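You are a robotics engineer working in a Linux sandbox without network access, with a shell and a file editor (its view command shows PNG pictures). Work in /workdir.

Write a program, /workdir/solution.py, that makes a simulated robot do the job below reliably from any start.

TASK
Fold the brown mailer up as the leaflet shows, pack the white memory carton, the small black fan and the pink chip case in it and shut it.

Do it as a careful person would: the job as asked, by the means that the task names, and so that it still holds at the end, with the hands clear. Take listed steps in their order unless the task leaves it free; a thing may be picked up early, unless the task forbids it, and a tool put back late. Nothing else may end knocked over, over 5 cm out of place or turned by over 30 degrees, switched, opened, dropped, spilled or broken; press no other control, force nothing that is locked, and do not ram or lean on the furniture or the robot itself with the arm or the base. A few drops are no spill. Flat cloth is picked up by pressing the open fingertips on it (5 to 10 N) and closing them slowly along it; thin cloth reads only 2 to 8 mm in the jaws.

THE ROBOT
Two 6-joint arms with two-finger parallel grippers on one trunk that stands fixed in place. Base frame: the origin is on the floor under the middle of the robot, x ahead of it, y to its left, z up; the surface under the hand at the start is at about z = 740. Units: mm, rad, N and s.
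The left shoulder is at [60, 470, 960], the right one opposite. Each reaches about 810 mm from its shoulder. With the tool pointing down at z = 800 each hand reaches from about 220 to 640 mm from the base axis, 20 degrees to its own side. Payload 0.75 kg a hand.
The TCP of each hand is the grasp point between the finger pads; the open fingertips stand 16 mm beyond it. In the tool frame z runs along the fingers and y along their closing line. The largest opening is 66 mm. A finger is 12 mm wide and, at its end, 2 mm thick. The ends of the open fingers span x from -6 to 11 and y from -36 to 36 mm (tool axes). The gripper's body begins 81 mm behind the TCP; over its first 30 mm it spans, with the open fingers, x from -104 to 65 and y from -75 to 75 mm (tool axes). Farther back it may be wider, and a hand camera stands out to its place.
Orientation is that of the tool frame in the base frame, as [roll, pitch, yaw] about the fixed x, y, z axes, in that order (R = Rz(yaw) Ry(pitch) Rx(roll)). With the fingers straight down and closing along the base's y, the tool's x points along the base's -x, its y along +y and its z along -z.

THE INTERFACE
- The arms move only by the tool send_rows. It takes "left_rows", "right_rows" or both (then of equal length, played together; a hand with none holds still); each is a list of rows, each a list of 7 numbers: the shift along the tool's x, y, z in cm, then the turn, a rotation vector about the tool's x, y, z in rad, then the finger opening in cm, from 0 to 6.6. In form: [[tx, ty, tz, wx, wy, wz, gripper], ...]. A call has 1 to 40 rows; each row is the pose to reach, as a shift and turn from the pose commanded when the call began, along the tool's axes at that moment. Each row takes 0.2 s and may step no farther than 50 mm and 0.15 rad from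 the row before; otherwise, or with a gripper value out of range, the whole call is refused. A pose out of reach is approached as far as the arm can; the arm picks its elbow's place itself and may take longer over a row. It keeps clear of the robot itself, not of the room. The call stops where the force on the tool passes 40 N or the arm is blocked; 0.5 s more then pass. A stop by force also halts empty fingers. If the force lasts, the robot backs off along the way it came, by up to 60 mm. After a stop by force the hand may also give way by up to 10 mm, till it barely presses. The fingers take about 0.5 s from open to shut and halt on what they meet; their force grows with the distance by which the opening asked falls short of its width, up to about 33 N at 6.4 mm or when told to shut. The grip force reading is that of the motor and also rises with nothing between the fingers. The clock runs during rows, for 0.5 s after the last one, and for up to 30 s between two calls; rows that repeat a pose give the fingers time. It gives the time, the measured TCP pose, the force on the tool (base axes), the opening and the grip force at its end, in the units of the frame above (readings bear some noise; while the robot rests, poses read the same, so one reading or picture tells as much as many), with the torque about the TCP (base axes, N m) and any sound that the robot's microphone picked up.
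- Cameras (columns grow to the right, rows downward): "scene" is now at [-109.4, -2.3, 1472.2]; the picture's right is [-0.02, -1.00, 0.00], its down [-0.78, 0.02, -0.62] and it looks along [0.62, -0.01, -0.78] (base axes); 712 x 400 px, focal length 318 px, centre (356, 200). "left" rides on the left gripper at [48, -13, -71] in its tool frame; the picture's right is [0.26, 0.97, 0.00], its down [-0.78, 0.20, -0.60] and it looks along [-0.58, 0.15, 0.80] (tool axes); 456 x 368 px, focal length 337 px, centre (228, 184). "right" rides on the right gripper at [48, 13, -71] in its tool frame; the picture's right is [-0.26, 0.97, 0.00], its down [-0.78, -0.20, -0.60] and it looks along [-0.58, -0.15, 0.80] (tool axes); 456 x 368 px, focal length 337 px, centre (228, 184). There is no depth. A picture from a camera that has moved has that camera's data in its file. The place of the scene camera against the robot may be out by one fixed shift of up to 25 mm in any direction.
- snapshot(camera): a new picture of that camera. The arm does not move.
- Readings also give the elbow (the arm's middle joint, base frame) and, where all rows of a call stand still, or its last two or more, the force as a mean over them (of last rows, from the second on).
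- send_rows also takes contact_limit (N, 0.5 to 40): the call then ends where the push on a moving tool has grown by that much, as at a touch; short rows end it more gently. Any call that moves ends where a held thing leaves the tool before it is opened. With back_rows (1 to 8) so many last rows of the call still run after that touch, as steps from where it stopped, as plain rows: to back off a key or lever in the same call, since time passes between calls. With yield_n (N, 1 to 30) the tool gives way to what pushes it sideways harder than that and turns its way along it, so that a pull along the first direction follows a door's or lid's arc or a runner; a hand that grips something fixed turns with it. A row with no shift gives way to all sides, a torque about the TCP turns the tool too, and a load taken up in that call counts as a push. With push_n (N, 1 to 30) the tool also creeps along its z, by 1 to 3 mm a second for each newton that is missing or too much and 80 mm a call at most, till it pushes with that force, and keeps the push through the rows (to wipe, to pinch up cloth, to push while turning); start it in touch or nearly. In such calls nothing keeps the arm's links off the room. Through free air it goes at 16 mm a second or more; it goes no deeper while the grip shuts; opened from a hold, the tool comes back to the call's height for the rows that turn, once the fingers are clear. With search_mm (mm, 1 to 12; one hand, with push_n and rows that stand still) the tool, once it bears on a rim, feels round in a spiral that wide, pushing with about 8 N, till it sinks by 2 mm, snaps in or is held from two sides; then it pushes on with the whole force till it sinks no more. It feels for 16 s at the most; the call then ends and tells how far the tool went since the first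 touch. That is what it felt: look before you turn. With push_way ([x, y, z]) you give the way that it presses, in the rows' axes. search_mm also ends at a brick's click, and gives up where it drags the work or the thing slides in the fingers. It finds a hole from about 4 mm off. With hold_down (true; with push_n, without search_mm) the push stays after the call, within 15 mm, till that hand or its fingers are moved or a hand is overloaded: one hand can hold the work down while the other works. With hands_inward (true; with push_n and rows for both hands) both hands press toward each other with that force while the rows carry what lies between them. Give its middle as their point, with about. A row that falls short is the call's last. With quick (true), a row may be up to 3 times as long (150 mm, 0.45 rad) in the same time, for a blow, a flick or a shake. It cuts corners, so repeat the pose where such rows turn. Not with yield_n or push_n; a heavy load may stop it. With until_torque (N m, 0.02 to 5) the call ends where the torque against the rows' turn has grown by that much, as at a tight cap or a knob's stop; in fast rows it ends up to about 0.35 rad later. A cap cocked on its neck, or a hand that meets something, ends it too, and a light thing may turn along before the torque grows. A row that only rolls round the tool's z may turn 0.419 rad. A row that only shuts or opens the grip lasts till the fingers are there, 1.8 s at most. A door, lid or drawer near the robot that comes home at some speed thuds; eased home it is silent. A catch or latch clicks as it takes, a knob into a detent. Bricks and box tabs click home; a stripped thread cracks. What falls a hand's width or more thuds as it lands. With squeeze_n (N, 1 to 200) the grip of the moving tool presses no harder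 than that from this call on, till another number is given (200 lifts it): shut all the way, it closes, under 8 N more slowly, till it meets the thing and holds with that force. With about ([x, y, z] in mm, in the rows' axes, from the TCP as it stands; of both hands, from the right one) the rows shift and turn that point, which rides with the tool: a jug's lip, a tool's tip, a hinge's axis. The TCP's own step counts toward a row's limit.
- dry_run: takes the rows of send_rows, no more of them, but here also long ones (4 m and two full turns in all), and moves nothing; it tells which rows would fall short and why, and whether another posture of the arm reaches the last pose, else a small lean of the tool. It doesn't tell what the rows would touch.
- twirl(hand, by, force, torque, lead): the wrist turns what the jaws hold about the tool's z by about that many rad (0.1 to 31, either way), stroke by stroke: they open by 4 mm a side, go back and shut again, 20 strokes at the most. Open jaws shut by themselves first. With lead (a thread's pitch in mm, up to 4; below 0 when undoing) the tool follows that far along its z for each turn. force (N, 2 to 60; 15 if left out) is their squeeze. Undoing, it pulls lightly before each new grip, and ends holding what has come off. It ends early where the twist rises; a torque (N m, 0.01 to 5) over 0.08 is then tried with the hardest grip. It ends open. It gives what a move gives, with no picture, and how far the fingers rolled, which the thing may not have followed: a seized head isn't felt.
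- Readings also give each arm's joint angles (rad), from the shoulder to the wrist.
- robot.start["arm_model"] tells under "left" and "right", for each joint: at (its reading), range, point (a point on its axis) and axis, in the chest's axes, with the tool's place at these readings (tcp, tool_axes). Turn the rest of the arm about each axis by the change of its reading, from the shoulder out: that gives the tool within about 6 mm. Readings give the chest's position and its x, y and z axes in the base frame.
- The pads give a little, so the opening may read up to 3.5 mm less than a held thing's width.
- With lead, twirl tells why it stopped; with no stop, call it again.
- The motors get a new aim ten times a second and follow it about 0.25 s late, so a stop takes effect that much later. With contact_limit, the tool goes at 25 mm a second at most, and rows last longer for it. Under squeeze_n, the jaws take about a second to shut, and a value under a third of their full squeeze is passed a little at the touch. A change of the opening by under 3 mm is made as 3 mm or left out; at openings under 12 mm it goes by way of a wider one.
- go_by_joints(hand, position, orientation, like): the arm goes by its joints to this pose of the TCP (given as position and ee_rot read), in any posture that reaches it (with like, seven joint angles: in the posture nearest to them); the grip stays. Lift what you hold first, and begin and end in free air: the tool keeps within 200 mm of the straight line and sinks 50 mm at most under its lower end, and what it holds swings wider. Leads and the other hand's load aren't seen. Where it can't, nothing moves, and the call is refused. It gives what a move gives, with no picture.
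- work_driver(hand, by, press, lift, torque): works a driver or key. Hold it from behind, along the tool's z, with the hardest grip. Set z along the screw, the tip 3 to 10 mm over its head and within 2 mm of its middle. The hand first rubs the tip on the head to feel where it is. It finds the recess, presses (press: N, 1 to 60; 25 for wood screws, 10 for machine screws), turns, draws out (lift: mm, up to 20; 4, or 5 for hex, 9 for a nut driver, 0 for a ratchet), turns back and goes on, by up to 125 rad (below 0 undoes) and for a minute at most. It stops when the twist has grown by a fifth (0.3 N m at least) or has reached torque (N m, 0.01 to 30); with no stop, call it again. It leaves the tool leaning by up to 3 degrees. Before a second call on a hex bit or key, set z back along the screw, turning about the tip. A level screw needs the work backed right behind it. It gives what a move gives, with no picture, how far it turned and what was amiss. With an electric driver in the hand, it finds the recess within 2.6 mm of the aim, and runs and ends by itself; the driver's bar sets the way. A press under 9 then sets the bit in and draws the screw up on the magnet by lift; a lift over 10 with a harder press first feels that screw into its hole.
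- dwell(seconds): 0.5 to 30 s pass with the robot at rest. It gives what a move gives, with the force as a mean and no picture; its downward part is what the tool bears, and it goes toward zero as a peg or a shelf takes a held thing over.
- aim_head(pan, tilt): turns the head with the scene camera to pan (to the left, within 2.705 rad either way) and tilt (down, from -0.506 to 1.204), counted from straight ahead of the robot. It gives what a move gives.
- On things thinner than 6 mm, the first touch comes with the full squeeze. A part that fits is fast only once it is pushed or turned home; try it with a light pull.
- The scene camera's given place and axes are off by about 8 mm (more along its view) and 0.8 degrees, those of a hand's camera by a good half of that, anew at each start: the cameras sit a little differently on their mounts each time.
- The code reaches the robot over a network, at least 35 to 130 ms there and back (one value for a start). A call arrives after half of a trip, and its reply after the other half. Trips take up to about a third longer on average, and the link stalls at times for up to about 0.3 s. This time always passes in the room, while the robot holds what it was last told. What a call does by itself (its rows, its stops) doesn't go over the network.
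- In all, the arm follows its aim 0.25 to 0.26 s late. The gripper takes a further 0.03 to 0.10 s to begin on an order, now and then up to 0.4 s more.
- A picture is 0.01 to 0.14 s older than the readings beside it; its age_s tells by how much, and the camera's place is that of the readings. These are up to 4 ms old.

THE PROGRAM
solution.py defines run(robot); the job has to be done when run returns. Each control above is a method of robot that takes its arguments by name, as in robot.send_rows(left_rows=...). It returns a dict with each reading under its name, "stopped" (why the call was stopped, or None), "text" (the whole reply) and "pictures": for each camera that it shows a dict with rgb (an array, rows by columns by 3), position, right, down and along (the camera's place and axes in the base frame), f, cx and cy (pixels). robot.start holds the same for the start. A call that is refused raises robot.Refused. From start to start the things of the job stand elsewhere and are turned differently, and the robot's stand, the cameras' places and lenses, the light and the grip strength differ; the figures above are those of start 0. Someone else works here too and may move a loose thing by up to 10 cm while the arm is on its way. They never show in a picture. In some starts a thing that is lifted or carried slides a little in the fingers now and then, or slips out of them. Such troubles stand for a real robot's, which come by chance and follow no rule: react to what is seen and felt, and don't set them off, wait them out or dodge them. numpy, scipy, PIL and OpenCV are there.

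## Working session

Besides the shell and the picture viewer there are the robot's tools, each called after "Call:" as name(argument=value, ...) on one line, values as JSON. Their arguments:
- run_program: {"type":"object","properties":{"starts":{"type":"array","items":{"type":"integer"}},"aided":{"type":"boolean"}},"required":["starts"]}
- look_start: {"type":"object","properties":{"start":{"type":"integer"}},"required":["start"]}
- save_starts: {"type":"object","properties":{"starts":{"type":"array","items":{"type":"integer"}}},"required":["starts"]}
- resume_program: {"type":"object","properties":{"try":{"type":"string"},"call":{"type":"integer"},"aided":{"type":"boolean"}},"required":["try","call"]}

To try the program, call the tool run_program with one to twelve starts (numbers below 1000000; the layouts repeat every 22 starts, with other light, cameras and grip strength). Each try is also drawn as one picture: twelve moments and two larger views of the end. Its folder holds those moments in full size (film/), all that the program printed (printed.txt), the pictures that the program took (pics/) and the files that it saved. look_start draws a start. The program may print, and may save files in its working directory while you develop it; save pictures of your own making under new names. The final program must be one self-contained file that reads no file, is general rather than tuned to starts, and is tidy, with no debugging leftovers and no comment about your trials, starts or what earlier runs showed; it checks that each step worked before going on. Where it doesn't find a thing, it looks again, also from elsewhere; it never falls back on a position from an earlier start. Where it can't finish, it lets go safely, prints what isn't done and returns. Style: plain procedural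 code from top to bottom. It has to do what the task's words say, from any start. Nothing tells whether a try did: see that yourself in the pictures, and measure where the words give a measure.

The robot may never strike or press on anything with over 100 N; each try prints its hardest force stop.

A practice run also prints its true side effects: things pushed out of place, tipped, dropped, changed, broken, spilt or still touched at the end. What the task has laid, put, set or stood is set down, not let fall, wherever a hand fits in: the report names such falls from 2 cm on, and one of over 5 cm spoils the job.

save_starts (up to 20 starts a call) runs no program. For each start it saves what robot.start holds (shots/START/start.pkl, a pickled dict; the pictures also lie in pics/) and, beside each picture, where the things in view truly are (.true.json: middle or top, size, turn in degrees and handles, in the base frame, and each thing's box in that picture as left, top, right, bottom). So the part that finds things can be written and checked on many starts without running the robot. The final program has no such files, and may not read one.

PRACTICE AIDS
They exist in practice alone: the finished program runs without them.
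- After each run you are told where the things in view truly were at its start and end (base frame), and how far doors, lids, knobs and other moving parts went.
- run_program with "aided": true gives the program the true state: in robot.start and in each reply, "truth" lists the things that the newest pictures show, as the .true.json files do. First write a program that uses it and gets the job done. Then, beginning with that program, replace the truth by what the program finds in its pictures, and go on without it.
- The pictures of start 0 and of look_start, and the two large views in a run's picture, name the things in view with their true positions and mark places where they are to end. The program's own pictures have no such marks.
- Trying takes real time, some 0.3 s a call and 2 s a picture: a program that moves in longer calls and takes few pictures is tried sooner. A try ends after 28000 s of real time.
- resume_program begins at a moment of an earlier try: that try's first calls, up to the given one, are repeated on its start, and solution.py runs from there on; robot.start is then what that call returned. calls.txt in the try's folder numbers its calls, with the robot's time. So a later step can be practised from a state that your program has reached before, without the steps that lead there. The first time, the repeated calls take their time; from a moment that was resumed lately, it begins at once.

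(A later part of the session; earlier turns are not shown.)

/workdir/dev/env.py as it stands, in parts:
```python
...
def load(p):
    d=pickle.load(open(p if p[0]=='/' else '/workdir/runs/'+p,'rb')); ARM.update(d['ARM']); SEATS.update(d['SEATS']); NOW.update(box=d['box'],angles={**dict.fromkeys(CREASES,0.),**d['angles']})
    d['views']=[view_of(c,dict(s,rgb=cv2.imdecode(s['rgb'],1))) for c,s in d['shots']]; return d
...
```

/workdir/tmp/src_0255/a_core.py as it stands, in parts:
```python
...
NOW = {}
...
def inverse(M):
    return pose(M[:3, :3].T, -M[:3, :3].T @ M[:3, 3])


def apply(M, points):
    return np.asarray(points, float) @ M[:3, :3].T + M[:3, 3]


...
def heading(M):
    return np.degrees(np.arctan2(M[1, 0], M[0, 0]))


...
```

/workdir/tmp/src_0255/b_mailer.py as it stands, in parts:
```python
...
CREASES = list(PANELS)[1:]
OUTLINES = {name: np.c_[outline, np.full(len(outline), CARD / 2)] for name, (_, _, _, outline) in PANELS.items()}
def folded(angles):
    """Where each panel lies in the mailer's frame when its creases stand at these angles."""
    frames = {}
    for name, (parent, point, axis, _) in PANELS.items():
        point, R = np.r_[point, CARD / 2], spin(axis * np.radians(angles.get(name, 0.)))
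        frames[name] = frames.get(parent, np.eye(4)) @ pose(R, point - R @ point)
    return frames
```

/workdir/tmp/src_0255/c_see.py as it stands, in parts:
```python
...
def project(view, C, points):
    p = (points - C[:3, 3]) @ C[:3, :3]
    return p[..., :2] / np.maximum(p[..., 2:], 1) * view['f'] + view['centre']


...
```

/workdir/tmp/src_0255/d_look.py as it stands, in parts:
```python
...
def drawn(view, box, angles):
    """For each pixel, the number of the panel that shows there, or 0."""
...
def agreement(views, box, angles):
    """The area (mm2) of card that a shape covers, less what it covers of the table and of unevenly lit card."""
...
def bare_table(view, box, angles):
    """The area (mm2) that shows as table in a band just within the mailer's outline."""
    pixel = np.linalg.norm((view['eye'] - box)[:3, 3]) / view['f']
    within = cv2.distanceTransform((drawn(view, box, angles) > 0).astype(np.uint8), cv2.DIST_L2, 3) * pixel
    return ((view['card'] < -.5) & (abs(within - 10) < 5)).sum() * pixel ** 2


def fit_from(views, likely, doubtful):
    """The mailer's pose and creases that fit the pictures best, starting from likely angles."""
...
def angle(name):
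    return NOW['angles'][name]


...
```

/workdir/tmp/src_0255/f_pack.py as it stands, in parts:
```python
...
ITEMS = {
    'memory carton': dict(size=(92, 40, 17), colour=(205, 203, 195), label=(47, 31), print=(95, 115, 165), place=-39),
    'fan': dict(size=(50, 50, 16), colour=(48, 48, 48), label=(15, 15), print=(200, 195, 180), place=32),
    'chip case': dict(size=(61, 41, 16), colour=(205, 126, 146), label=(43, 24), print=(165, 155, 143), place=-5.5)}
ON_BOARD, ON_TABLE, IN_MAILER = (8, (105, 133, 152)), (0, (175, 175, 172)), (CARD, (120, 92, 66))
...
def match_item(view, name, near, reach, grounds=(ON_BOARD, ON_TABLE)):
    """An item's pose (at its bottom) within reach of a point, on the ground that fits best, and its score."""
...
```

```bash
cd /workdir; cat src/g_shut.py; grep -nE "raise_side|LOOK.*raise_flap" runs/083_start57/out.txt | cut -c1-260; cat dev/h2.py | head -80
```

```text
# ---------------------------------------------------------------- the wings, the tuck and the lid

def tuck_grip(lid, tuck, v, yaw, sideways=0, depth=22):
    """The pose of a hand that pinches the tuck, leaning sideways toward the side that it is not on."""
    point = on_panel('tuck', [236.1 + depth, v, CARD / 2], dict(back=88, lid=lid, tuck=tuck))
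    return on_box(turn(Y, 2 - lid - tuck) @ lean(yaw, sideways, yaw), point)


def take_tuck(hand):
    """Pinch the tuck with the hand leaning aside, and hold the lid upright by it."""
    def holding(lid):
        return tuck_grip(lid, 0, 45 * SIDES[hand], -90 * SIDES[hand], 45, 25)
    for _ in attempts('the tuck does not stay in the fingers'):
        grip = holding(angle('back') + angle('lid') - 88)
        swing(hand, backed(grip, 75), [holding(0)], grip=66, squeeze_n=200)
        place(hand, grip, tolerance=3)
        set_grip(hand, 0, rest=3)
        if holds(hand):
            move(hand, holding(0), step=10, push=-5 * Z)
            return
        let_go_of_tuck(hand)


def let_go_of_tuck(hand):
    set_grip(hand, 66, rest=2)
    move(hand, backed(aimed(hand), 80))
    look(lid=-10)


def fold_wing(hand, holder):
    """Sweep a wing far round with closed fingers, while the other hand holds the lid."""
    s, name = SIDES[hand], hand + ' wing'
    R = lean(-80 * s, 70, -80 * s)

    def behind(wing, out=36, gap=6):
        return on_box(R, on_panel(name, [190, s * (87.3 + out), CARD / 2 - gap], {'back': 88, name: wing}))
    for attempt in attempts('the %s wing does not stay in' % hand):
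        start, end = min(angle(name), 0) - 5, 157 + 4 * attempt
        swing(hand, behind(start, 110, 25), [behind(-20), behind(end)], grip=0, squeeze_n=200)
        place(hand, behind(start, gap=18), tolerance=3)
        move(hand, [behind(wing) for wing in (*range(0, 141, 20), 150, end)], step=12)
        wait(10)
        move(hand, [behind(wing, gap=10) for wing in (140, 120, 100, 80, 60)] + [behind(50, 110, 15)], step=20)
        look(holder, lid=0, **{name: 90})
        if angle(name) > 83 - 4 * attempt:
            return


def hold_wall():
    """Nudge the mailer with the right fingertips to know where its wall is, then press on its top, clear of the wing."""
    corner = [-1.7, 0, 16]

    def fingertips(v, z):
        return on_box(lean(90, 70, 90), [0, v, z], corner)

    def felt():
        return apply(inverse(NOW['box']), tip('right', corner))
    swing('right', fingertips(-160, 110), [fingertips(-93, 58)], grip=56, squeeze_n=200)
    for attempt in attempts('the fingertips do not stay on the wall', 4):
        place('right', [fingertips(-125, 66), fingertips(-112, 59)], tolerance=2)
        move('right', fingertips(-93, 59), step=3, rest=2)
        NOW['box'] = NOW['box'] @ pose(np.eye(3), Y * (felt()[1] + 99.6))
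        move('right', [fingertips(-106, 60), fingertips(-106, 88)], step=10)
        place('right', fingertips(attempt - 91.5, 83), step=6)
        move('right', fingertips(attempt - 91.5, 74), step=4, push=NOW['box'][:3, :3] @ [0, 2, -10], rest=3)
        if felt()[2] > 67:
            return


def leave_wall():
    leave('right', [0, -6, 16], [0, -100, 50])


def fold_tuck():
    """Pinch the tuck, fold it over, and bring the lid forward with it."""
    def path(*stages):
        return [tuck_grip(lid, tuck, 30, -90) for lid, tuck in stages]
    lid = angle('back') + angle('lid') - 88
    tuck = max(angle('tuck'), -lid)
    way_in = [tuck_grip(lid, tuck, 30, -90, sideways) for sideways in (40, 0)]
    swing('left', backed(way_in[0], 85), way_in + path((-20, 108), (34, 54)), grip=56, squeeze_n=200)
    place('left', way_in, tolerance=3, step=20)
    set_grip('left', 0, rest=3)
    if holds('left'):
        move('left', path(*np.linspace(np.maximum((lid, tuck), (-3, 15)), (-20, 108), 6)), step=12, push=-2 * Z)
        move('left', path((-10, 98), (5, 83), (20, 68), (34, 54)), step=12, push=-2 * Z)
    set_grip('left', 40, rest=3)
    move('left', backed(aimed('left'), 45))
    lift('left', 75)
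    look('right', lid=6, tuck=54)


def steer_lid():
    """The front fingertip steers the tuck in behind the front wall; the rear one presses the lid down."""
    def on_tuck(lid, tuck, tilt, high=0):
        point = on_panel('tuck', [236.1 + 30, -15, 0], dict(back=90, lid=lid, tuck=tuck))
        return on_box(turn(Y, -tilt) @ lean(0, 0, -90), point + high * Z, fingertip(-1, 56))

    def on_top(lid, tilt, width):
        point = on_panel('lid', [121.9 + 62, -15, 0], dict(back=90, lid=lid))
        return on_box(turn(Y, -tilt) @ lean(0, 0, -90), point, fingertip(1, width + 2))
    lid, tuck = angle('back') + angle('lid') - 90, angle('tuck')
    stages = ((lid, tuck, 0), (16, tuck + 16, 0), (28, 90, 0), (40, 108, 0), (50, 115, 5), (60, 115, 10), (68, 115, 15))
    path = [on_tuck(max(lid, stage), max(tuck, bend), tilt) for stage, bend, tilt in stages]
    swing('left', on_tuck(lid, tuck, 10, 42), path, grip=54, squeeze_n=200)
    place('left', on_tuck(lid, tuck, 0, 10), tolerance=2)
    move('left', path, step=8)
    if (tip('left') - apply(path[-1], TIP))[2] < 5.5:
        move('left', on_top(69, 12, 54), step=8)
        move('left', on_top(70, 0, 66), grip=66, step=8)
        move('left', [on_top(lid, 0, 66) for lid in (78, 85, 91)], step=5, push=-4 * Z, rest=3)
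        lift('left', 70)
    else:
        move('left', [*path[-2::-1], on_tuck(lid, tuck, 10, 42)], step=15)


def press_lid(force):
    """Press the lid down near its front edge."""
    top = on_panel('lid', [215, 0, 0], NOW['angles'])
    R = lean(-55, 20, -55)
    swing('left', on_box(R, top + 65 * Z), [on_box(R, [top[0], 0, 64])], grip=50, squeeze_n=200)
    move('left', [on_box(R, top + 8 * Z), on_box(R, [top[0], 0, 64])], step=8, push=-force * Z, rest=4)
    lift('left', 70)


def fold_wings():
    take_wall('left')
    carry('left', 360, 85, -5, 3)
    let_go_of_wall('left')
    look()
    take_tuck('right')
    fold_wing('left', 'right')
    let_go_of_tuck('right')
    take_tuck('left')
    fold_wing('right', 'left')
    carry('left', 408, 96, 0)
    let_go_of_tuck('left')


def shut():
    for attempt in attempts('the lid does not shut', 5):
        if angle('back') + angle('lid') > 155 and angle('tuck') > 80:
            press_lid(10 + 2 * attempt)
        else:
            hold_wall()
            if angle('tuck') < 35 or angle('back') + angle('lid') > 115:
                fold_tuck()
            if angle('tuck') >= 35:
                steer_lid()
            leave_wall()
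        look(lid=90, tuck=90, back=90)
        if angle('back') + angle('lid') > 177.5 and angle('tuck') > 75:
            return


# ---------------------------------------------------------------- the job

def let_go():
    """Put back an item that is still held, open both hands and draw them clear."""
    if ARM['right']['grip'] == 0 and holds('right', 30, 56) and 'taken from' in NOW:
        lift_clear('right')
        swing('right', raised(NOW['taken from'], 80))
        set_down(NOW['taken from'])
    for hand in HANDS:
        set_grip(hand, min(66, ARM[hand]['width'] + 24), rest=3, squeeze_n=200)
        move(hand, backed(tool(hand), 70))
        lift_clear(hand)
    stand_back()


def survey():
    calibrate()
    NOW['edge'] = near_edge(picture('scene'))
    look()


def run(robot):
    connect(robot, robot.start)
    steps = [(survey, 'finding the mailer'), (fold_walls, 'folding the front and back walls'),
             (fold_sides, 'folding the side walls'), (pack_all, 'packing'), (fold_wings, 'folding the wings'),
             (shut, 'shutting the lid')]
    for done, (step, _) in enumerate(steps):
        try:
            step()
        except (GiveUp, robot.Refused) as trouble:
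            print('Stopped: %s. Not done: %s.' % (trouble, ', '.join(name for _, name in steps[done:])))
            with suppress(GiveUp, robot.Refused):
                let_go()
            return
    print('The mailer is folded, packed and shut.')
115:197 raise_side:11 r 16,-241,102 g66.0/0 F1,2,2  
116:198 raise_side:14 l -63,58,68 g2.5/22 F5,-0,-5  
117:200 raise_side:15e2.5 r 18,-187,36 g66.0/0 F-2,-10,4  
118:201 raise_side:16 l -65,59,41 g2.1/22 F-8,10,21  
119:202 raise_side:17 r 12,-63,123 g66.0/0 F-4,-14,2  
120:203 raise_side:18w r 13,-62,123 g66.0/0 F-2,-11,2  
121:204 raise_side:19 r 13,-254,160 g66.0/0 F2,7,-3  
122:207 LOOK 13 raise_flap:3 t466 (408,137,-21) was  Ro=2 | err   False 3s
123:210 LOOK 14 raise_flap:3 t471 (408,137,-21) was  Ro=2 | err   False 3s
124:213 LOOK 15 raise_flap:3 t475 (404,145,-21) was  fw=91 bw=90 lid=-14 tk=-0 Lf=-3 Lb=-47 Lw=4 Lo=-1 Lt=3 Li=3 Rf=88 Rb=87 Rw=-3 Ro=49 Rt=0 Ri=1 | err   True 7s
161:257 raise_side:11 l 16,243,102 g65.7/0 F-6,-1,2  
162:258 raise_side:14 r -3,-98,21 g8.4/22 F6,13,-6  
163:259 raise_side:15e1.0 l 16,186,35 g65.7/0 F-7,0,3  
164:260 raise_side:16 r -3,-97,18 g8.4/23 F-6,-15,12  
165:261 raise_side:17 l 18,66,121 g65.9/0 F-8,5,2  
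166:262 raise_side:18w l 18,65,122 g65.9/0 F-7,5,2  
167:263 raise_side:19 l 14,256,159 g65.7/0 F0,-1,-6  
168:266 LOOK 19 raise_flap:3 t623 (366,101,-4) was  Lo=48 | err   True 3s

# ======== dev harness 2: logs every move, keeps the looks; AID says which parts use the truth
import pickle, sys, time, os, traceback
np.set_printoptions(precision=1,suppress=True,linewidth=220)
DBG=dict(n=0,S={},A={},T={},G=np.eye(4),shown={},k=0,B=None)
def say(*a): print(DBG['n'],*a,file=DBG['out'],flush=True)
def mine(n):
    n=n[13:].replace(' wall top',' top').replace(' wall','').replace(' flap','').replace('lid wing','wing'); return n
def short(n):
    w=n.split(); return {'front':'fw','back':'bw','lid':'lid','tuck':'tk'}.get(n) or w[0][0].upper()+w[1][0]
def note(r):
    for t in r.get('truth') or []:
        if 'now' in t and t['name'].startswith('brown'): DBG['A'][mine(t['name'])]=t['now']
        elif t['name']=='brown mailer': DBG['B']=pose(turn(Z,t['yaw']+90),[t['centre'][0],t['centre'][1],740]); DBG['m']=t
        else: DBG['T'][t['name']]=t
class Spy:
    def __init__(s,r): s.r=r; s.start=r.start; s.Refused=r.Refused
    def __getattr__(s,k):
        def f(**kw):
            keep(); r=getattr(s.r,k)(**kw); DBG['n']+=1; note(r)
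            if k=='snapshot': DBG['shot']=r['pictures'][kw['camera']]
            if r.get('stopped') or 'short' in r['text']: say('STOP',where(),str(r.get('stopped'))[:90],[l[40:170] for l in r['text'].split('\n') if 'short' in l])
            for l in r['text'].split('\n'):
                if 'heard' in l: say('HEARD',l[-60:])
            return r
        return f
def keep(): DBG['S'][DBG['n']]=pickle.dumps((ARM,{k:v for k,v in NOW.items() if k not in('robot','reply','room','blue')},SEATS,DBG['G']))
def where():
    f=sys._getframe(1)
    while f and f.f_code.co_name in('where','f','send','travel','move','place','lift','leave','set_grip','swing','wait','st','press','unload','carry','look','track','picture','match_item','sightings','attempts','<listcomp>'): f=f.f_back
    return '%s:%d'%(f.f_code.co_name,f.f_lineno-f.f_code.co_firstlineno)
def delta():
    d={k:v for k,v in DBG['A'].items() if abs(v-DBG['shown'].get(k,0))>=2.5}; DBG['shown'].update(d)
    return ' '.join('%s=%.0f'%(short(k),v) for k,v in d.items())
def slip():
    if DBG['B'] is None: return ''
    E=inverse(NOW['box'])@DBG['G']@DBG['B']; e=(round(E[0,3]),round(E[1,3]),round(heading(E)),DBG['m']['tilt'])
    return 'box%d,%d,%d,t%d'%e if max(map(abs,e))>1 else ''
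def st(h,tag=''):
    if 'box' not in NOW: return
    B=NOW['box']; r=NOW['reply']
    say(where()+tag,h[0],'%.0f,%.0f,%.0f'%tuple(apply(inverse(B),tip(h))),'g%.1f/%.0f'%(r[h+'_gripper_width'],r[h+'_grasp_force']),'F%.0f,%.0f,%.0f'%tuple(np.array(r[h+'_force'])@B[:3,:3]),delta(),slip())
def send(commands,*a,_f=send,**o):
    r=_f(commands,*a,**o); DBG['h']=list(commands)[0]; w=where()
    quiet=sys._getframe(1).f_code.co_name=='travel' and 'place' in [sys._getframe(k).f_code.co_name for k in (2,3)]
    if not quiet and (not w.startswith(('park','stand_back','calib')) or delta_pending()): st(DBG['h'])
    return r
def delta_pending(): return any(abs(v-DBG['shown'].get(k,0))>=2.5 for k,v in DBG['A'].items())
def place(hand,path,_f=place,**o):
    r=_f(hand,path,**o); st(hand,'e%.1f'%r); return r
def wait(seconds,_f=wait): _f(seconds); st(DBG['h'],'w')
def picture(camera,_f=picture):
    v=_f(camera); s=dict(DBG['shot']); s['rgb']=cv2.imencode('.png',s['rgb'])[1]; v['shot']=s; return v
def dump(kind,views,**k):
    DBG['k']+=1
    pickle.dump(dict(kind=kind,where=where(),n=DBG['n'],shots=[(v['camera'],v['shot']) for v in views],ARM=ARM,SEATS=SEATS,box=NOW.get('box'),angles=dict(NOW.get('angles',{})),
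        true_box=None if DBG['B'] is None else DBG['G']@DBG['B'],true_angles=dict(DBG['A']),things=DBG['T'],G=DBG['G'],tilt=DBG.get('m',{}).get('tilt'),**k),open('look%03d.pkl'%DBG['k'],'wb'))
def calibrate(_f=calibrate):
    _f()
    if DBG['B'] is not None: DBG['G']=NOW['box']@inverse(DBG['B'])
    say('CAL t',NOW['reply']['t'],NOW['box'][:2,3],round(heading(NOW['box']),1),'G',None if DBG['B'] is None else ((NOW['box']-DBG['B'])[:2,3],round(heading(DBG['G']),1)),*[np.degrees(ARM[h]['offset']) for h in HANDS])
def track(views,expected,doubtful,*a,_f=track,**k):
    dump('look',views,doubtful=doubtful,expected=expected); before=slip(); r=True; t=time.time()
    if 'track' in AID: NOW['box']=DBG['G']@DBG['B']; NOW['angles'].update(DBG['A'])
    else: r=_f(views,expected,doubtful,*a,**k)
    err=' '.join('%s%+.0f'%(short(n),angle(n)-v) for n,v in DBG['A'].items() if abs(angle(n)-v)>4)
    say('LOOK',DBG['k'],where(),'t%.0f'%NOW['reply']['t'],'(%.0f,%.0f,%.0f)'%(*NOW['box'][:2,3],heading(NOW['box'])),'was',before,' '.join('%s=%.0f'%(short(n),angle(n)) for n in doubtful),'| err',slip(),err,r,'%.0fs'%(time.time()-t)); return r
def true_item(name):
    t=[t for k,t in DBG['T'].items() if name in k]
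    return DBG['G']@pose(turn(Z,t[0]['yaw']),[*t[0]['centre'][:2],t[0]['foot_top_z'][0]]) if t else None
def match_item(view,name,near,reach,*a,_f=match_item):
    dump('item',[view],name=name,near=near,reach=reach); T=true_item(name)
    M,s=(T,1) if 'item' in AID else _f(view,name,near,reach,*a)
    say('ITEM',DBG['k'],where(),name,M[:3,3],round(heading(M)),'%.2f'%s,'err',None if T is None else ((M-T)[:3,3],round((heading(M)-heading(T)+45)%90-45))); return M,s
def pack(name,_f=pack):
    _f(name); v=picture('right'); dump('packed',[v],name=name)
    if DBG['B'] is not None: say('PACKED',*['%s %s %.0f t%s'%(n[0],(inverse(DBG['G']@DBG['B'])@true_item(n))[:3,3],heading(inverse(DBG['G']@DBG['B'])@true_item(n)),[t['tilt'] for k,t in DBG['T'].items() if n in k][0]) for n in ITEMS if true_item(n) is not None])
def let_go(_f=let_go):
    e=sys.exc_info(); say('GIVEUP',e[1],[f.name for f in traceback.extract_tb(e[2])][1:]); _f()
def run(robot,_f=globals().get('run')):
```

```bash
cd /workdir; grep -H "LOOK.*False" runs/08[23]_*/out.txt | cut -c1-220; echo; grep LOOK runs/083_start57/out.txt | cut -c1-200 | sed -n 6,20p; ls dev; 
```

```text
runs/082_start24/out.txt:198 LOOK 12 fold_ears:6 t440 (407,140,-20) was box-4,-9,-6,t0 Rf=1 Rb=-43 | err box-4,-9,-6,t0 Rf-96 bw-7 Rb-38 Rw-28 False 3s
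runs/082_start24/out.txt:201 LOOK 13 fold_ears:6 t444 (407,140,-20) was box-4,-9,-6,t0 Rf=1 Rb=-43 | err box-4,-9,-6,t0 Rf-96 bw-7 Rb-38 Rw-28 False 2s
runs/082_start24/out.txt:234 LOOK 18 fold_sides:6 t544 (355,92,0) was box4,-3,0,t0  | err box4,-3,0,t0 Rt-9 Rw-34 False 1s
runs/082_start24/out.txt:237 LOOK 19 fold_sides:6 t546 (355,92,0) was box4,-3,0,t0  | err box4,-3,0,t0 Rt-9 Rw-34 False 1s
runs/082_start25/out.txt:195 LOOK 12 fold_ears:6 t429 (409,142,-20) was box2,-1,-2,t2 Rf=1 Rb=-44 | err box2,-1,-2,t2 Rf-96 bw-8 Rb-47 Rw-15 False 3s
runs/082_start25/out.txt:198 LOOK 13 fold_ears:6 t434 (409,142,-20) was box3,-1,-2,t2 Rf=1 Rb=-44 | err box3,-1,-2,t2 Rf-96 bw-8 Rb-47 Rw-15 False 2s
runs/083_start57/out.txt:207 LOOK 13 raise_flap:3 t466 (408,137,-21) was  Ro=2 | err   False 3s
runs/083_start57/out.txt:210 LOOK 14 raise_flap:3 t471 (408,137,-21) was  Ro=2 | err   False 3s

111 LOOK 6 raise_back:2 t244 (371,169,-9) was  bw=3 lid=86 | err   True 2s
124 LOOK 7 raise_back:12 t266 (364,167,-8) was  bw=131 lid=-46 | err   True 3s
141 LOOK 8 overfold_back:12 t317 (360,163,-7) was  bw=93 lid=-16 Lb=-43 Rb=-46 | err   True 4s
156 LOOK 9 drag:16 t346 (387,143,-15) was   | err   True 1s
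171 LOOK 10 drag:16 t370 (410,144,-22) was   | err   True 1s
183 LOOK 11 fold_sides:2 t389 (409,139,-21) was  fw=88 | err   True 1s
196 LOOK 12 fold_ears:6 t437 (408,137,-21) was  Rf=95 Rb=90 | err   True 3s
207 LOOK 13 raise_flap:3 t466 (408,137,-21) was  Ro=2 | err   False 3s
210 LOOK 14 raise_flap:3 t471 (408,137,-21) was  Ro=2 | err   False 3s
213 LOOK 15 raise_flap:3 t475 (404,145,-21) was  fw=91 bw=90 lid=-14 tk=-0 Lf=-3 Lb=-47 Lw=4 Lo=-1 Lt=3 Li=3 Rf=88 Rb=87 Rw=-3 Ro=49 Rt=0 Ri=1 | err   True 7s
217 LOOK 16 fold_sides:6 t486 (358,86,-1) was   | err   True 1s
241 LOOK 17 fold_sides:12 t531 (367,102,-5) was  fw=90 bw=88 lid=-9 | err   True 1s
256 LOOK 18 fold_ears:6 t596 (367,103,-5) was  Lf=94 Lb=94 | err   True 3s
266 LOOK 19 raise_flap:3 t623 (366,101,-4) was  Lo=48 | err   True 3s
288 LOOK 20 pack_all:5 t664 (359,81,44) was  fw=90 bw=88 lid=-14 | err   True 2s
cal.py
cal2.py
dbg.py
e1.py
e10.py
e11.py
e12.py
e13.py
e14.py
e15.py
e16.py
e17.py
e18.py
e19.py
e2.py
e20.py
e21.py
e22.py
e23.py
e24.py
e25.py
e26.py
e27.py
e28.py
e29.py
e3.py
e4.py
e5.py
e6.py
e7.py
e8.py
e9.py
env.py
fake.py
fakeall.sh
fitlead.py
fitout.py
geo.py
h2.py
ident.py
ident2.py
lib0.py
lib1.py
looks.py
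mk.py
mont.py
p1.py
p2.py
p3.py
r_shut.py
rect.py
s0.py
show.py
stop1.py
tt.py
vis0.py
```

```bash
cd /workdir; cat dev/looks.py | head -60; cat dev/env.py; cat dev/mk.py
```

```text
exec(open('/workdir/dev/geo.py').read())
st=pickle.load(open('/workdir/shots/6/start.pkl','rb'))
def given(p): return pose(squared_up(np.array([p['right'],p['down'],p['along']]).T),p['position'])
MOUNT={h:inverse(ARM[h]['read'])@given(st['pictures'][h]) for h in HANDS}
S=[(340,214,-22),(334,189,28),(407,193,0),(324,231,-6),(341,49,13),(295,278,3),(273,107,-18),(248,62,-12)]
def view(h,c,t,roll):
    z=unit(np.array(t)-c); x=unit(np.cross(z,turn(Z,roll)[:,0])); 
    return pose(np.c_[x,np.cross(z,x),z],c)@inverse(MOUNT[h])
def nud(x): return pose(spin(x[:3]),x[3:])
def dpose(f,n):
    M=f(np.zeros(n)); J=[]
    for i in range(n):
        e=np.zeros(n); e[i]=1e-5; N=f(e); J.append(np.r_[turn_vector(N[:3,:3]@M[:3,:3].T),N[:3,3]-M[:3,3]]/1e-5)
    return np.array(J).T
def Jcam(h,q,B): return dpose(lambda x: inverse(pose(spin(Z*x[12]),[x[13],x[14],0])@B)@forward(h,q+x[:6])@MOUNT[h]@nud(x[6:12]),15)
def Jtip(h,q,B): return dpose(lambda x: inverse(pose(spin(Z*x[12]),[x[13],x[14],0])@B)@forward(h,q+x[:6])@pose(np.eye(3),TIP),15)
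prior=np.diag(1/np.r_[np.radians([1.5,1,1,3,2,3]),[.009]*3,[1]*3,.1,50,50]**2)
for h in HANDS:
    s=SIDES[h]
    work=[(R,p) for R,p in ([(lean(199,4,109),(221,112,0)),(lean(0,32,-90),(-110,55,35)),(lean(0,0,180),(0,95,30)),(lean(-85,28,-115),(-60,130,30)),(lean(-90,45,-150),(60,130,30)),(lean(-80,70,-80),(60,120,130)),(lean(0,20,-90),(30,35,170))] if s>0 else
        [(lean(55,30,55),(-28,-30,0)),(lean(85,28,150),(-60,-130,30)),(lean(75,42,150),(60,-130,30)),(lean(0,0,180),(0,-95,30)),(lean(80,70,80),(60,-120,130)),(lean(0,0,0),(0,-300,20)),(lean(0,0,90),(0,-350,20)),(lean(0,0,180),(0,-40,10))])]
    W=[Jtip(h,posture_for(h,[BOX(360,110,0)@at(R,p)])[0],BOX(360,110,0)) for R,p in work]
    cand=[]
    pos=[(x,y,z) for x in (260,360,460) for y in ((60,200,340,460) if s>0 else (-260,-140,-20,80)) for z in (970,1070)]
    for c in pos:
        for roll in range(0,360,45):
            I=[];Q=[]
            for b in S:
                B=BOX(*b); M=view(h,np.array(c,float),B[:3,3]+B[:3,0]*40,roll); q,miss=posture_for(h,[M])
                if miss>2 or M[2,3]<890 or vs_room(h,M,66)[0]<60 or vs_room(h,M,66)[1]<130 or abs(q[4])<.3 or abs(q[5])>2.9: break
                C=inverse(B)@M@MOUNT[h]; d=np.linalg.norm(C[:3,3]-[40,0,0]); el=C[2,3]/d
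                if el<.45: break
                # camera pose noise: rotation about blank + translation
                r=.002*(d/300)**2/el; A=np.block([[np.eye(3),np.zeros((3,3))],[np.cross(np.eye(3),C[:3,3]).T,np.eye(3)]])
                cov=A@np.diag([r,r,r/2,.3*d/300,.3*d/300,.4*d/300])**2@A.T+np.diag([.002]*3+[.5]*3)**2
                J=Jcam(h,q,B); I.append(J.T@np.linalg.inv(cov)@J); Q.append(q)
            else: cand.append((c,roll,np.array(I),Q[0]))
    print(h,len(cand)); T=np.array([prior]*len(S))
    def cost(T): 
        C=np.linalg.inv(T); return np.sqrt(np.mean([[np.trace((w@c@w.T)[3:,3:]) for w in W] for c in C]))
    ch=[]
    for k in range(7):
        i=min(range(len(cand)),key=lambda i:cost(T+cand[i][2])); T=T+cand[i][2]; ch.append(i); print(k,cand[i][:2],cand[i][3],round(cost(T),2))
    pickle.dump((cand,W,prior),open(f'/workdir/tmp/looks_{h}.pkl','wb'))
# offline env on look*.pkl datasets
import glob,pickle,sys,time
for f in sorted(glob.glob('/workdir/src/*.py')): exec(open(f).read())
np.set_printoptions(precision=1,suppress=True,linewidth=200)
def load(p):
    d=pickle.load(open(p if p[0]=='/' else '/workdir/runs/'+p,'rb')); ARM.update(d['ARM']); SEATS.update(d['SEATS']); NOW.update(box=d['box'],angles={**dict.fromkeys(CREASES,0.),**d['angles']})
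    d['views']=[view_of(c,dict(s,rgb=cv2.imdecode(s['rgb'],1))) for c,s in d['shots']]; return d
def looks(run): return sorted(glob.glob('/workdir/runs/%s/look*.pkl'%run))
def run_views(run,lo,hi):
    import json; from PIL import Image
    S=pickle.load(open(f'/workdir/runs/{run}/states.pkl','rb')); calls=[int(l.split()[0]) for l in open(f'/workdir/runs/{run}/calls.txt') if 'snapshot' in l]; out=[]
    for n,p in zip(calls,sorted(glob.glob(f'/workdir/runs/{run}/pics/*.png'))[3:]):
        if lo<=n<=hi:
            a,_,s,_=pickle.loads(S[n-1]); ARM.update(a); SEATS.update(s); s=json.load(open(p[:-3]+'json')); s['rgb']=np.array(Image.open(p).convert('RGB')); out.append(view_of(p[:-4].split('_')[-1],s))
    return out
# mk.py [aid=track,item] [extra files] [@run_start:call]: build solution.py (dev) = src/* + harness
import sys,pickle,glob,base64
S=None; AID=[]; src=''.join(open(f).read()+'\n' for f in sorted(glob.glob('/workdir/src/*.py')))+open('/workdir/dev/h2.py').read()
for a in sys.argv[1:]:
    if a[0]=='@':
        r,n=a[1:].split(':'); S=(int(n),pickle.load(open(f'/workdir/runs/{r}/states.pkl','rb'))[int(n)])
    elif a.startswith('aid='): AID=a[4:].split(',')
    else: src+=open(f'/workdir/dev/{a}.py').read()+'\n'
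open('/workdir/solution.py','w').write(src+'AID=%r\nimport base64\nSTATE=pickle.loads(base64.b64decode(%r))\n'%(AID,base64.b64encode(pickle.dumps(S))))
```

```bash
cd /workdir; cat > tmp/l57.py <<'E'
exec(open('dev/env.py').read())
tiles=[]
for k in (13,14,15):
    d=load('083_start57/look%03d.pkl'%k); views=d['views']; expected=d['expected']; doubtful=d['doubtful']
    changes = {name: likely - angle(name) for name, likely in expected.items()}
    best=None
    for share in (1,.5,0):
        likely = {name: angle(name) + share * changes.get(name, 0) for name in CREASES}
        box, angles = fit_from(views, likely, doubtful)
        b=[round(bare_table(v, box, angles)) for v in views]
        print(k,share,b,round(agreement(views,box,angles)),box[:2,3],round(heading(box),1),{n:round(a) for n,a in angles.items() if n.startswith('right')})
        if share==1: best=(box,angles)
    row=[]
    for v in views:
        im=v['rgb'].clip(0,255).astype(np.uint8).copy(); box,angles=best
        pixel = np.linalg.norm((v['eye'] - box)[:3, 3]) / v['f']
        within = cv2.distanceTransform((drawn(v, box, angles) > 0).astype(np.uint8), cv2.DIST_L2, 3) * pixel
        im[(v['card'] < -.5) & (abs(within - 10) < 5)]=(255,0,0)
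        for n,f in folded(angles).items(): cv2.polylines(im,[project(v,v['eye'],apply(box@f,OUTLINES[n])).astype(np.int32)],True,(0,255,0),1)
        if v['camera']=='scene': im=cv2.resize(im[60:260,200:448],(456,368))
        row.append(im)
    tiles.append(np.hstack(row))
cv2.imwrite('tmp/a.png',np.vstack(tiles)[...,::-1])
E
python3 tmp/l57.py
```

```text
13 1 [3436, 1331] 83739 [404.3 145. ] -20.4 {'right front ear': 95, 'right back ear': 90, 'right wing': -2, 'right outer': 50, 'right top': 0, 'right inner': 0}
13 0.5 [4017, 2852] 56458 [464.3 171. ] -43.7 {'right front ear': 95, 'right back ear': 90, 'right wing': -2, 'right outer': 22, 'right top': 0, 'right inner': 0}
13 0 [3407, 1671] 80987 [406.  145.2] -20.0 {'right front ear': 95, 'right back ear': 90, 'right wing': -2, 'right outer': 50, 'right top': 0, 'right inner': 0}
14 1 [3974, 1628] 74618 [404.6 143.7] -20.5 {'right front ear': 95, 'right back ear': 90, 'right wing': -2, 'right outer': 50, 'right top': 1, 'right inner': 1}
14 0.5 [2493, 2361] 57482 [448.4 168.1] -40.1 {'right front ear': 95, 'right back ear': 90, 'right wing': -2, 'right outer': 29, 'right top': 0, 'right inner': -1}
14 0 [3523, 2807] 53426 [460.4 181.8] -38.6 {'right front ear': 95, 'right back ear': 90, 'right wing': -2, 'right outer': 18, 'right top': 0, 'right inner': -1}
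15 1 [162, 26] 103140 [404.5 144.6] -20.6 {'right front ear': 88, 'right back ear': 87, 'right wing': -3, 'right outer': 49, 'right top': 0, 'right inner': 1}
15 0.5 [211, 26] 102946 [404.3 144.6] -20.6 {'right front ear': 90, 'right back ear': 87, 'right wing': -2, 'right outer': 49, 'right top': 0, 'right inner': 1}
15 0 [119, 26] 103090 [404.5 144.8] -20.6 {'right front ear': 90, 'right back ear': 87, 'right wing': -3, 'right outer': 49, 'right top': 5, 'right inner': -3}
```

View /workdir/tmp/a.png

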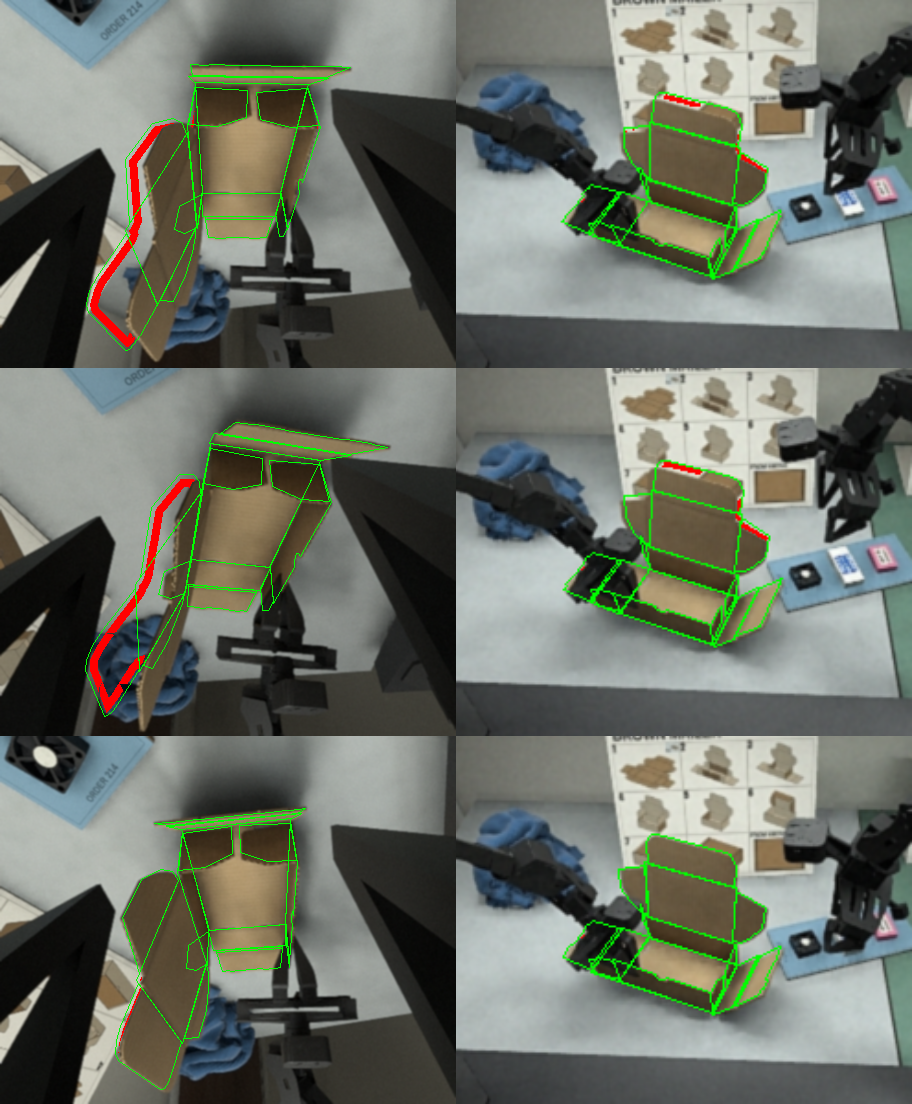

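```bash
cd /workdir; cat > tmp/inside.py <<'E'
exec(open('dev/env.py').read())
from multiprocessing import Pool
def one(p):
    d=pickle.load(open(p,'rb'))
    if d['kind']!='packed': return None
    d=load(p); v=d['views'][0]; out=[]
    for name in ITEMS:
        item,score=match_item(v,name,NOW['box'][:3,3],70,[IN_MAILER])
        q=apply(inverse(NOW['box']),item[:3,3])
        out.append('%s %.2f (%4.0f,%4.0f,%4.0f)'%(name[0],score,q[0],q[1],(heading(inverse(NOW['box'])@item)+90)%180-90))
    return d['name'][0],p.split('/')[-2],' | '.join(out)
with Pool(4) as P: R=[r for r in P.map(one,sorted(glob.glob('/workdir/runs/08[23]_*/look*.pkl'))) if r]
for r in sorted(R): print(*r)
E
time python3 tmp/inside.py
```

```text
c 082_start24 m 0.53 (   3, -57,  -1) | f 0.66 (   5,  50,  86) | c 0.92 (   1,  -5,   1)
c 082_start25 m 0.49 (  17, -55,   1) | f 0.64 (   8,  48,  85) | c 0.90 (   4,  -6,   1)
c 082_start26 m 0.49 (   1, -56,   4) | f 0.65 (   3,  48,  83) | c 0.90 (   3,  -6,  -1)
c 082_start27 m 0.55 (   1, -57,   2) | f 0.60 (   2,  49,  89) | c 0.90 (   1,  -7,  -1)
c 082_start30 m 0.41 (   2, -58,   5) | f 0.60 (   5,  52,  82) | c 0.89 (  -2,  -6,  -1)
c 082_start32 m 0.51 (   2, -59,   3) | f 0.60 (   6,  50,  85) | c 0.90 (   1,  -6,  -1)
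c 082_start33 m 0.54 (   2, -57,   3) | f 0.67 (   1,  47,  86) | c 0.91 (   4,  -7,  -1)
c 082_start37 m 0.54 (   4, -56,   2) | f 0.65 (   7,  50,  83) | c 0.88 (   2,  -5,   1)
c 082_start53 m 0.46 (  14, -57,   1) | f 0.59 (   4,  52,  86) | c 0.90 (  -0,  -5,  -1)
c 082_start58 m 0.49 (   1, -58,   1) | f 0.60 (   4,  52,  86) | c 0.90 (   1,  -6,   1)
c 082_start60 m 0.57 (  -1, -56,   0) | f 0.63 (   5,  52,  89) | c 0.92 (   5,  -4,   0)
c 083_start20 m 0.53 (   5, -54,   2) | f 0.61 (   4,  53,  86) | c 0.90 (   3,  -4,  -1)
c 083_start21 m 0.52 (   5, -56,   4) | f 0.61 (   4,  49,  85) | c 0.89 (   1,  -6,  -0)
c 083_start44 m 0.53 (   4, -59,   5) | f 0.58 (   8,  49,  82) | c 0.89 (   3,  -7,  -1)
c 083_start45 m 0.53 (   1, -55,   1) | f 0.63 (   2,  47,  88) | c 0.88 (   2,  -6,   1)
c 083_start50 m 0.47 (  13, -56,  -0) | f 0.69 (   8,  50,  85) | c 0.92 (  -0,  -4,  -0)
c 083_start51 m 0.50 (  12, -58,   2) | f 0.59 (   4,  52,  84) | c 0.90 (   2,  -6,  -1)
c 083_start56 m 0.50 (   6, -55,   4) | f 0.61 (   7,  52,  84) | c 0.90 (   0,  -5,  -0)
c 083_start57 m 0.53 (   3, -56,   1) | f 0.65 (   8,  51,  81) | c 0.90 (   1,  -4,  -1)
c 083_start59 m 0.50 (  22, -55,  -3) | f 0.66 (   7,  46,  86) | c 0.88 (   6,  -7,   0)
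c 083_start61 m 0.44 (  17, -55,  -1) | f 0.56 (   3,  53,  86) | c 0.89 (   2,  -4,   1)
c 083_start62 m 0.44 (  17, -56,  -0) | f 0.62 (   4,  52,  84) | c 0.90 (  -0,  -4,   1)
c 083_start63 m 0.55 (   1, -57,   1) | f 0.64 (   3,  51,  86) | c 0.90 (   1,  -5,   1)
f 082_start24 m 0.48 (   3, -41,  -1) | f 0.81 (   2,  31, -89) | c 0.26 (   6, -44,   9)
f 082_start25 m 0.48 (  19, -44,  -1) | f 0.78 (   6,  35, -89) | c 0.25 (   7, -43,  59)
f 082_start26 m 0.44 (  -0, -39,  -1) | f 0.81 (   0,  32, -89) | c 0.26 (   9, -40,  54)
f 082_start27 m 0.50 (  11, -40,   0) | f 0.74 (   1,  32, -89) | c 0.24 (   5, -40,  54)
f 082_start30 m 0.44 (   0, -40,  -1) | f 0.78 (   0,  31,  89) | c 0.25 (   5, -43,  14)
f 082_start32 m 0.50 (  10, -40,  -1) | f 0.74 (   2,  34,  89) | c 0.23 (   4, -40,  54)
f 082_start33 m 0.52 (  12, -40,  -1) | f 0.81 (  -1,  31,  89) | c 0.24 (   5, -44,  12)
f 082_start37 m 0.50 (   4, -43,  -1) | f 0.80 (   3,  31,  89) | c 0.29 (   7, -46,   8)
f 082_start53 m 0.42 (  21, -40,  -2) | f 0.74 (  -1,  31, -89) | c 0.27 (  11, -40,  84)
f 082_start58 m 0.48 (   1, -39,  -1) | f 0.79 (   2,  32, -89) | c 0.25 (   7, -40,  39)
f 082_start60 m 0.56 (  -2, -41,   1) | f 0.77 (   3,  30,  89) | c 0.25 (   2, -41,  50)
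f 083_start20 m 0.47 (  11, -42,   0) | f 0.75 (   2,  31, -89) | c 0.23 (   8, -42,  54)
f 083_start21 m 0.48 (   3, -40,  -0) | f 0.77 (   1,  32,  90) | c 0.27 (   7, -42,  10)
f 083_start44 m 0.53 (   4, -41,   1) | f 0.74 (   4,  32,  89) | c 0.25 (   6, -45,   8)
f 083_start45 m 0.48 (   1, -40,   0) | f 0.78 (   1,  33, -89) | c 0.26 (   4, -43,  11)
f 083_start50 m 0.42 (   5,  22,   1) | f 0.80 (   4,  31,  90) | c 0.19 (   7, -44,  64)
f 083_start51 m 0.52 (   8, -39,  -1) | f 0.72 (   0,  32,  89) | c 0.25 (   6, -41,   8)
f 083_start56 m 0.50 (   5, -39,  -0) | f 0.77 (   3,  33,  90) | c 0.25 (   6, -39,  54)
f 083_start57 m 0.48 (   7, -39,   0) | f 0.77 (   4,  32,  89) | c 0.24 (   6, -39,  53)
f 083_start59 m 0.46 (  28, -39,  -3) | f 0.79 (   4,  33, -90) | c 0.25 (  13, -37,  73)
f 083_start61 m 0.42 (  28, -41,  -1) | f 0.74 (   0,  32, -89) | c 0.23 (   7, -40,  59)
f 083_start62 m 0.43 (   2, -40,  -0) | f 0.78 (   0,  31,  90) | c 0.25 (  10, -41,  54)
f 083_start63 m 0.53 (   5, -43,   1) | f 0.78 (   2,  34,  89) | c 0.25 (   3, -47,   9)
m 082_start22 m 0.81 (   2, -40,   3) | f 0.60 (  -6,  17, -77) | c 0.23 (  14, -39, -84)
m 082_start24 m 0.81 (   2, -41,  -1) | f 0.37 (   2, -37,  89) | c 0.24 ( -11, -41, -87)
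m 082_start25 m 0.80 (   1, -43,   1) | f 0.36 (   0, -39, -88) | c 0.23 (  13, -43, -85)
m 082_start26 m 0.81 (  -1, -39,   1) | f 0.40 (  -2, -35, -88) | c 0.25 ( -14, -40, -89)
m 082_start27 m 0.84 (  -1, -39,   1) | f 0.36 (  -1, -35, -88) | c 0.22 (  11, -39, -87)
m 082_start30 m 0.74 (  -0, -40,  -1) | f 0.36 (  -2, -32, -88) | c 0.22 (  11, -39, -87)
m 082_start32 m 0.82 (  -1, -40,  -1) | f 0.36 (  -2, -36, -90) | c 0.22 ( -14, -40, -89)
m 082_start33 m 0.80 (   0, -39,   1) | f 0.39 (  -0, -35, -90) | c 0.23 (  12, -38, -88)
m 082_start37 m 0.77 (   3, -43,  -1) | f 0.37 (   2, -35, -87) | c 0.22 (   0, -42,  -1)
m 082_start53 m 0.81 (  -1, -39,   1) | f 0.35 (  -2, -35,  89) | c 0.23 (  11, -39,  88)
m 082_start58 m 0.78 (  -1, -39,   1) | f 0.37 (  -1, -35, -88) | c 0.22 ( -13, -39,  88)
m 082_start60 m 0.84 (  -3, -40,   0) | f 0.36 (  -2, -35,  87) | c 0.23 (  10, -40,  87)
m 083_start20 m 0.79 (   3, -41,   1) | f 0.35 (   2, -37, -88) | c 0.21 ( -10, -40,  89)
m 083_start21 m 0.75 (   3, -39,  -0) | f 0.36 (   1, -32, -87) | c 0.22 (  14, -38, -86)
m 083_start44 m 0.77 (   2, -41,   1) | f 0.35 (   1, -38, -88) | c 0.22 (  14, -40, -87)
m 083_start45 m 0.80 (  -1, -39,   1) | f 0.37 (  -1, -34,  89) | c 0.23 ( -14, -39, -85)
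m 083_start50 m 0.80 (   0, -40,  -0) | f 0.39 (  -1, -36, -87) | c 0.24 ( -13, -40,  90)
m 083_start51 m 0.79 (   2, -38,  -1) | f 0.34 (   2, -34,  89) | c 0.21 (  14, -38,  88)
m 083_start56 m 0.79 (   2, -40,  -0) | f 0.36 (   1, -35, -89) | c 0.22 ( -10, -40,  88)
m 083_start57 m 0.76 (   0, -38,   0) | f 0.34 (  -1, -33, -88) | c 0.22 (  12, -37, -87)
m 083_start59 m 0.82 (   3, -38,   0) | f 0.38 (   3, -34, -88) | c 0.23 (  15, -37, -87)
m 083_start61 m 0.74 (   1, -40,   1) | f 0.35 (   0, -33, -87) | c 0.20 ( -11, -39, -90)
m 083_start62 m 0.77 (   1, -39,  -0) | f 0.37 (  -1, -35, -87) | c 0.23 (  12, -39, -88)
m 083_start63 m 0.80 (  -1, -42,  -1) | f 0.37 (  -1, -39, -88) | c 0.23 ( -14, -42, -89)
real	0m15.166s
user	0m27.754s
sys	0m1.135s
```

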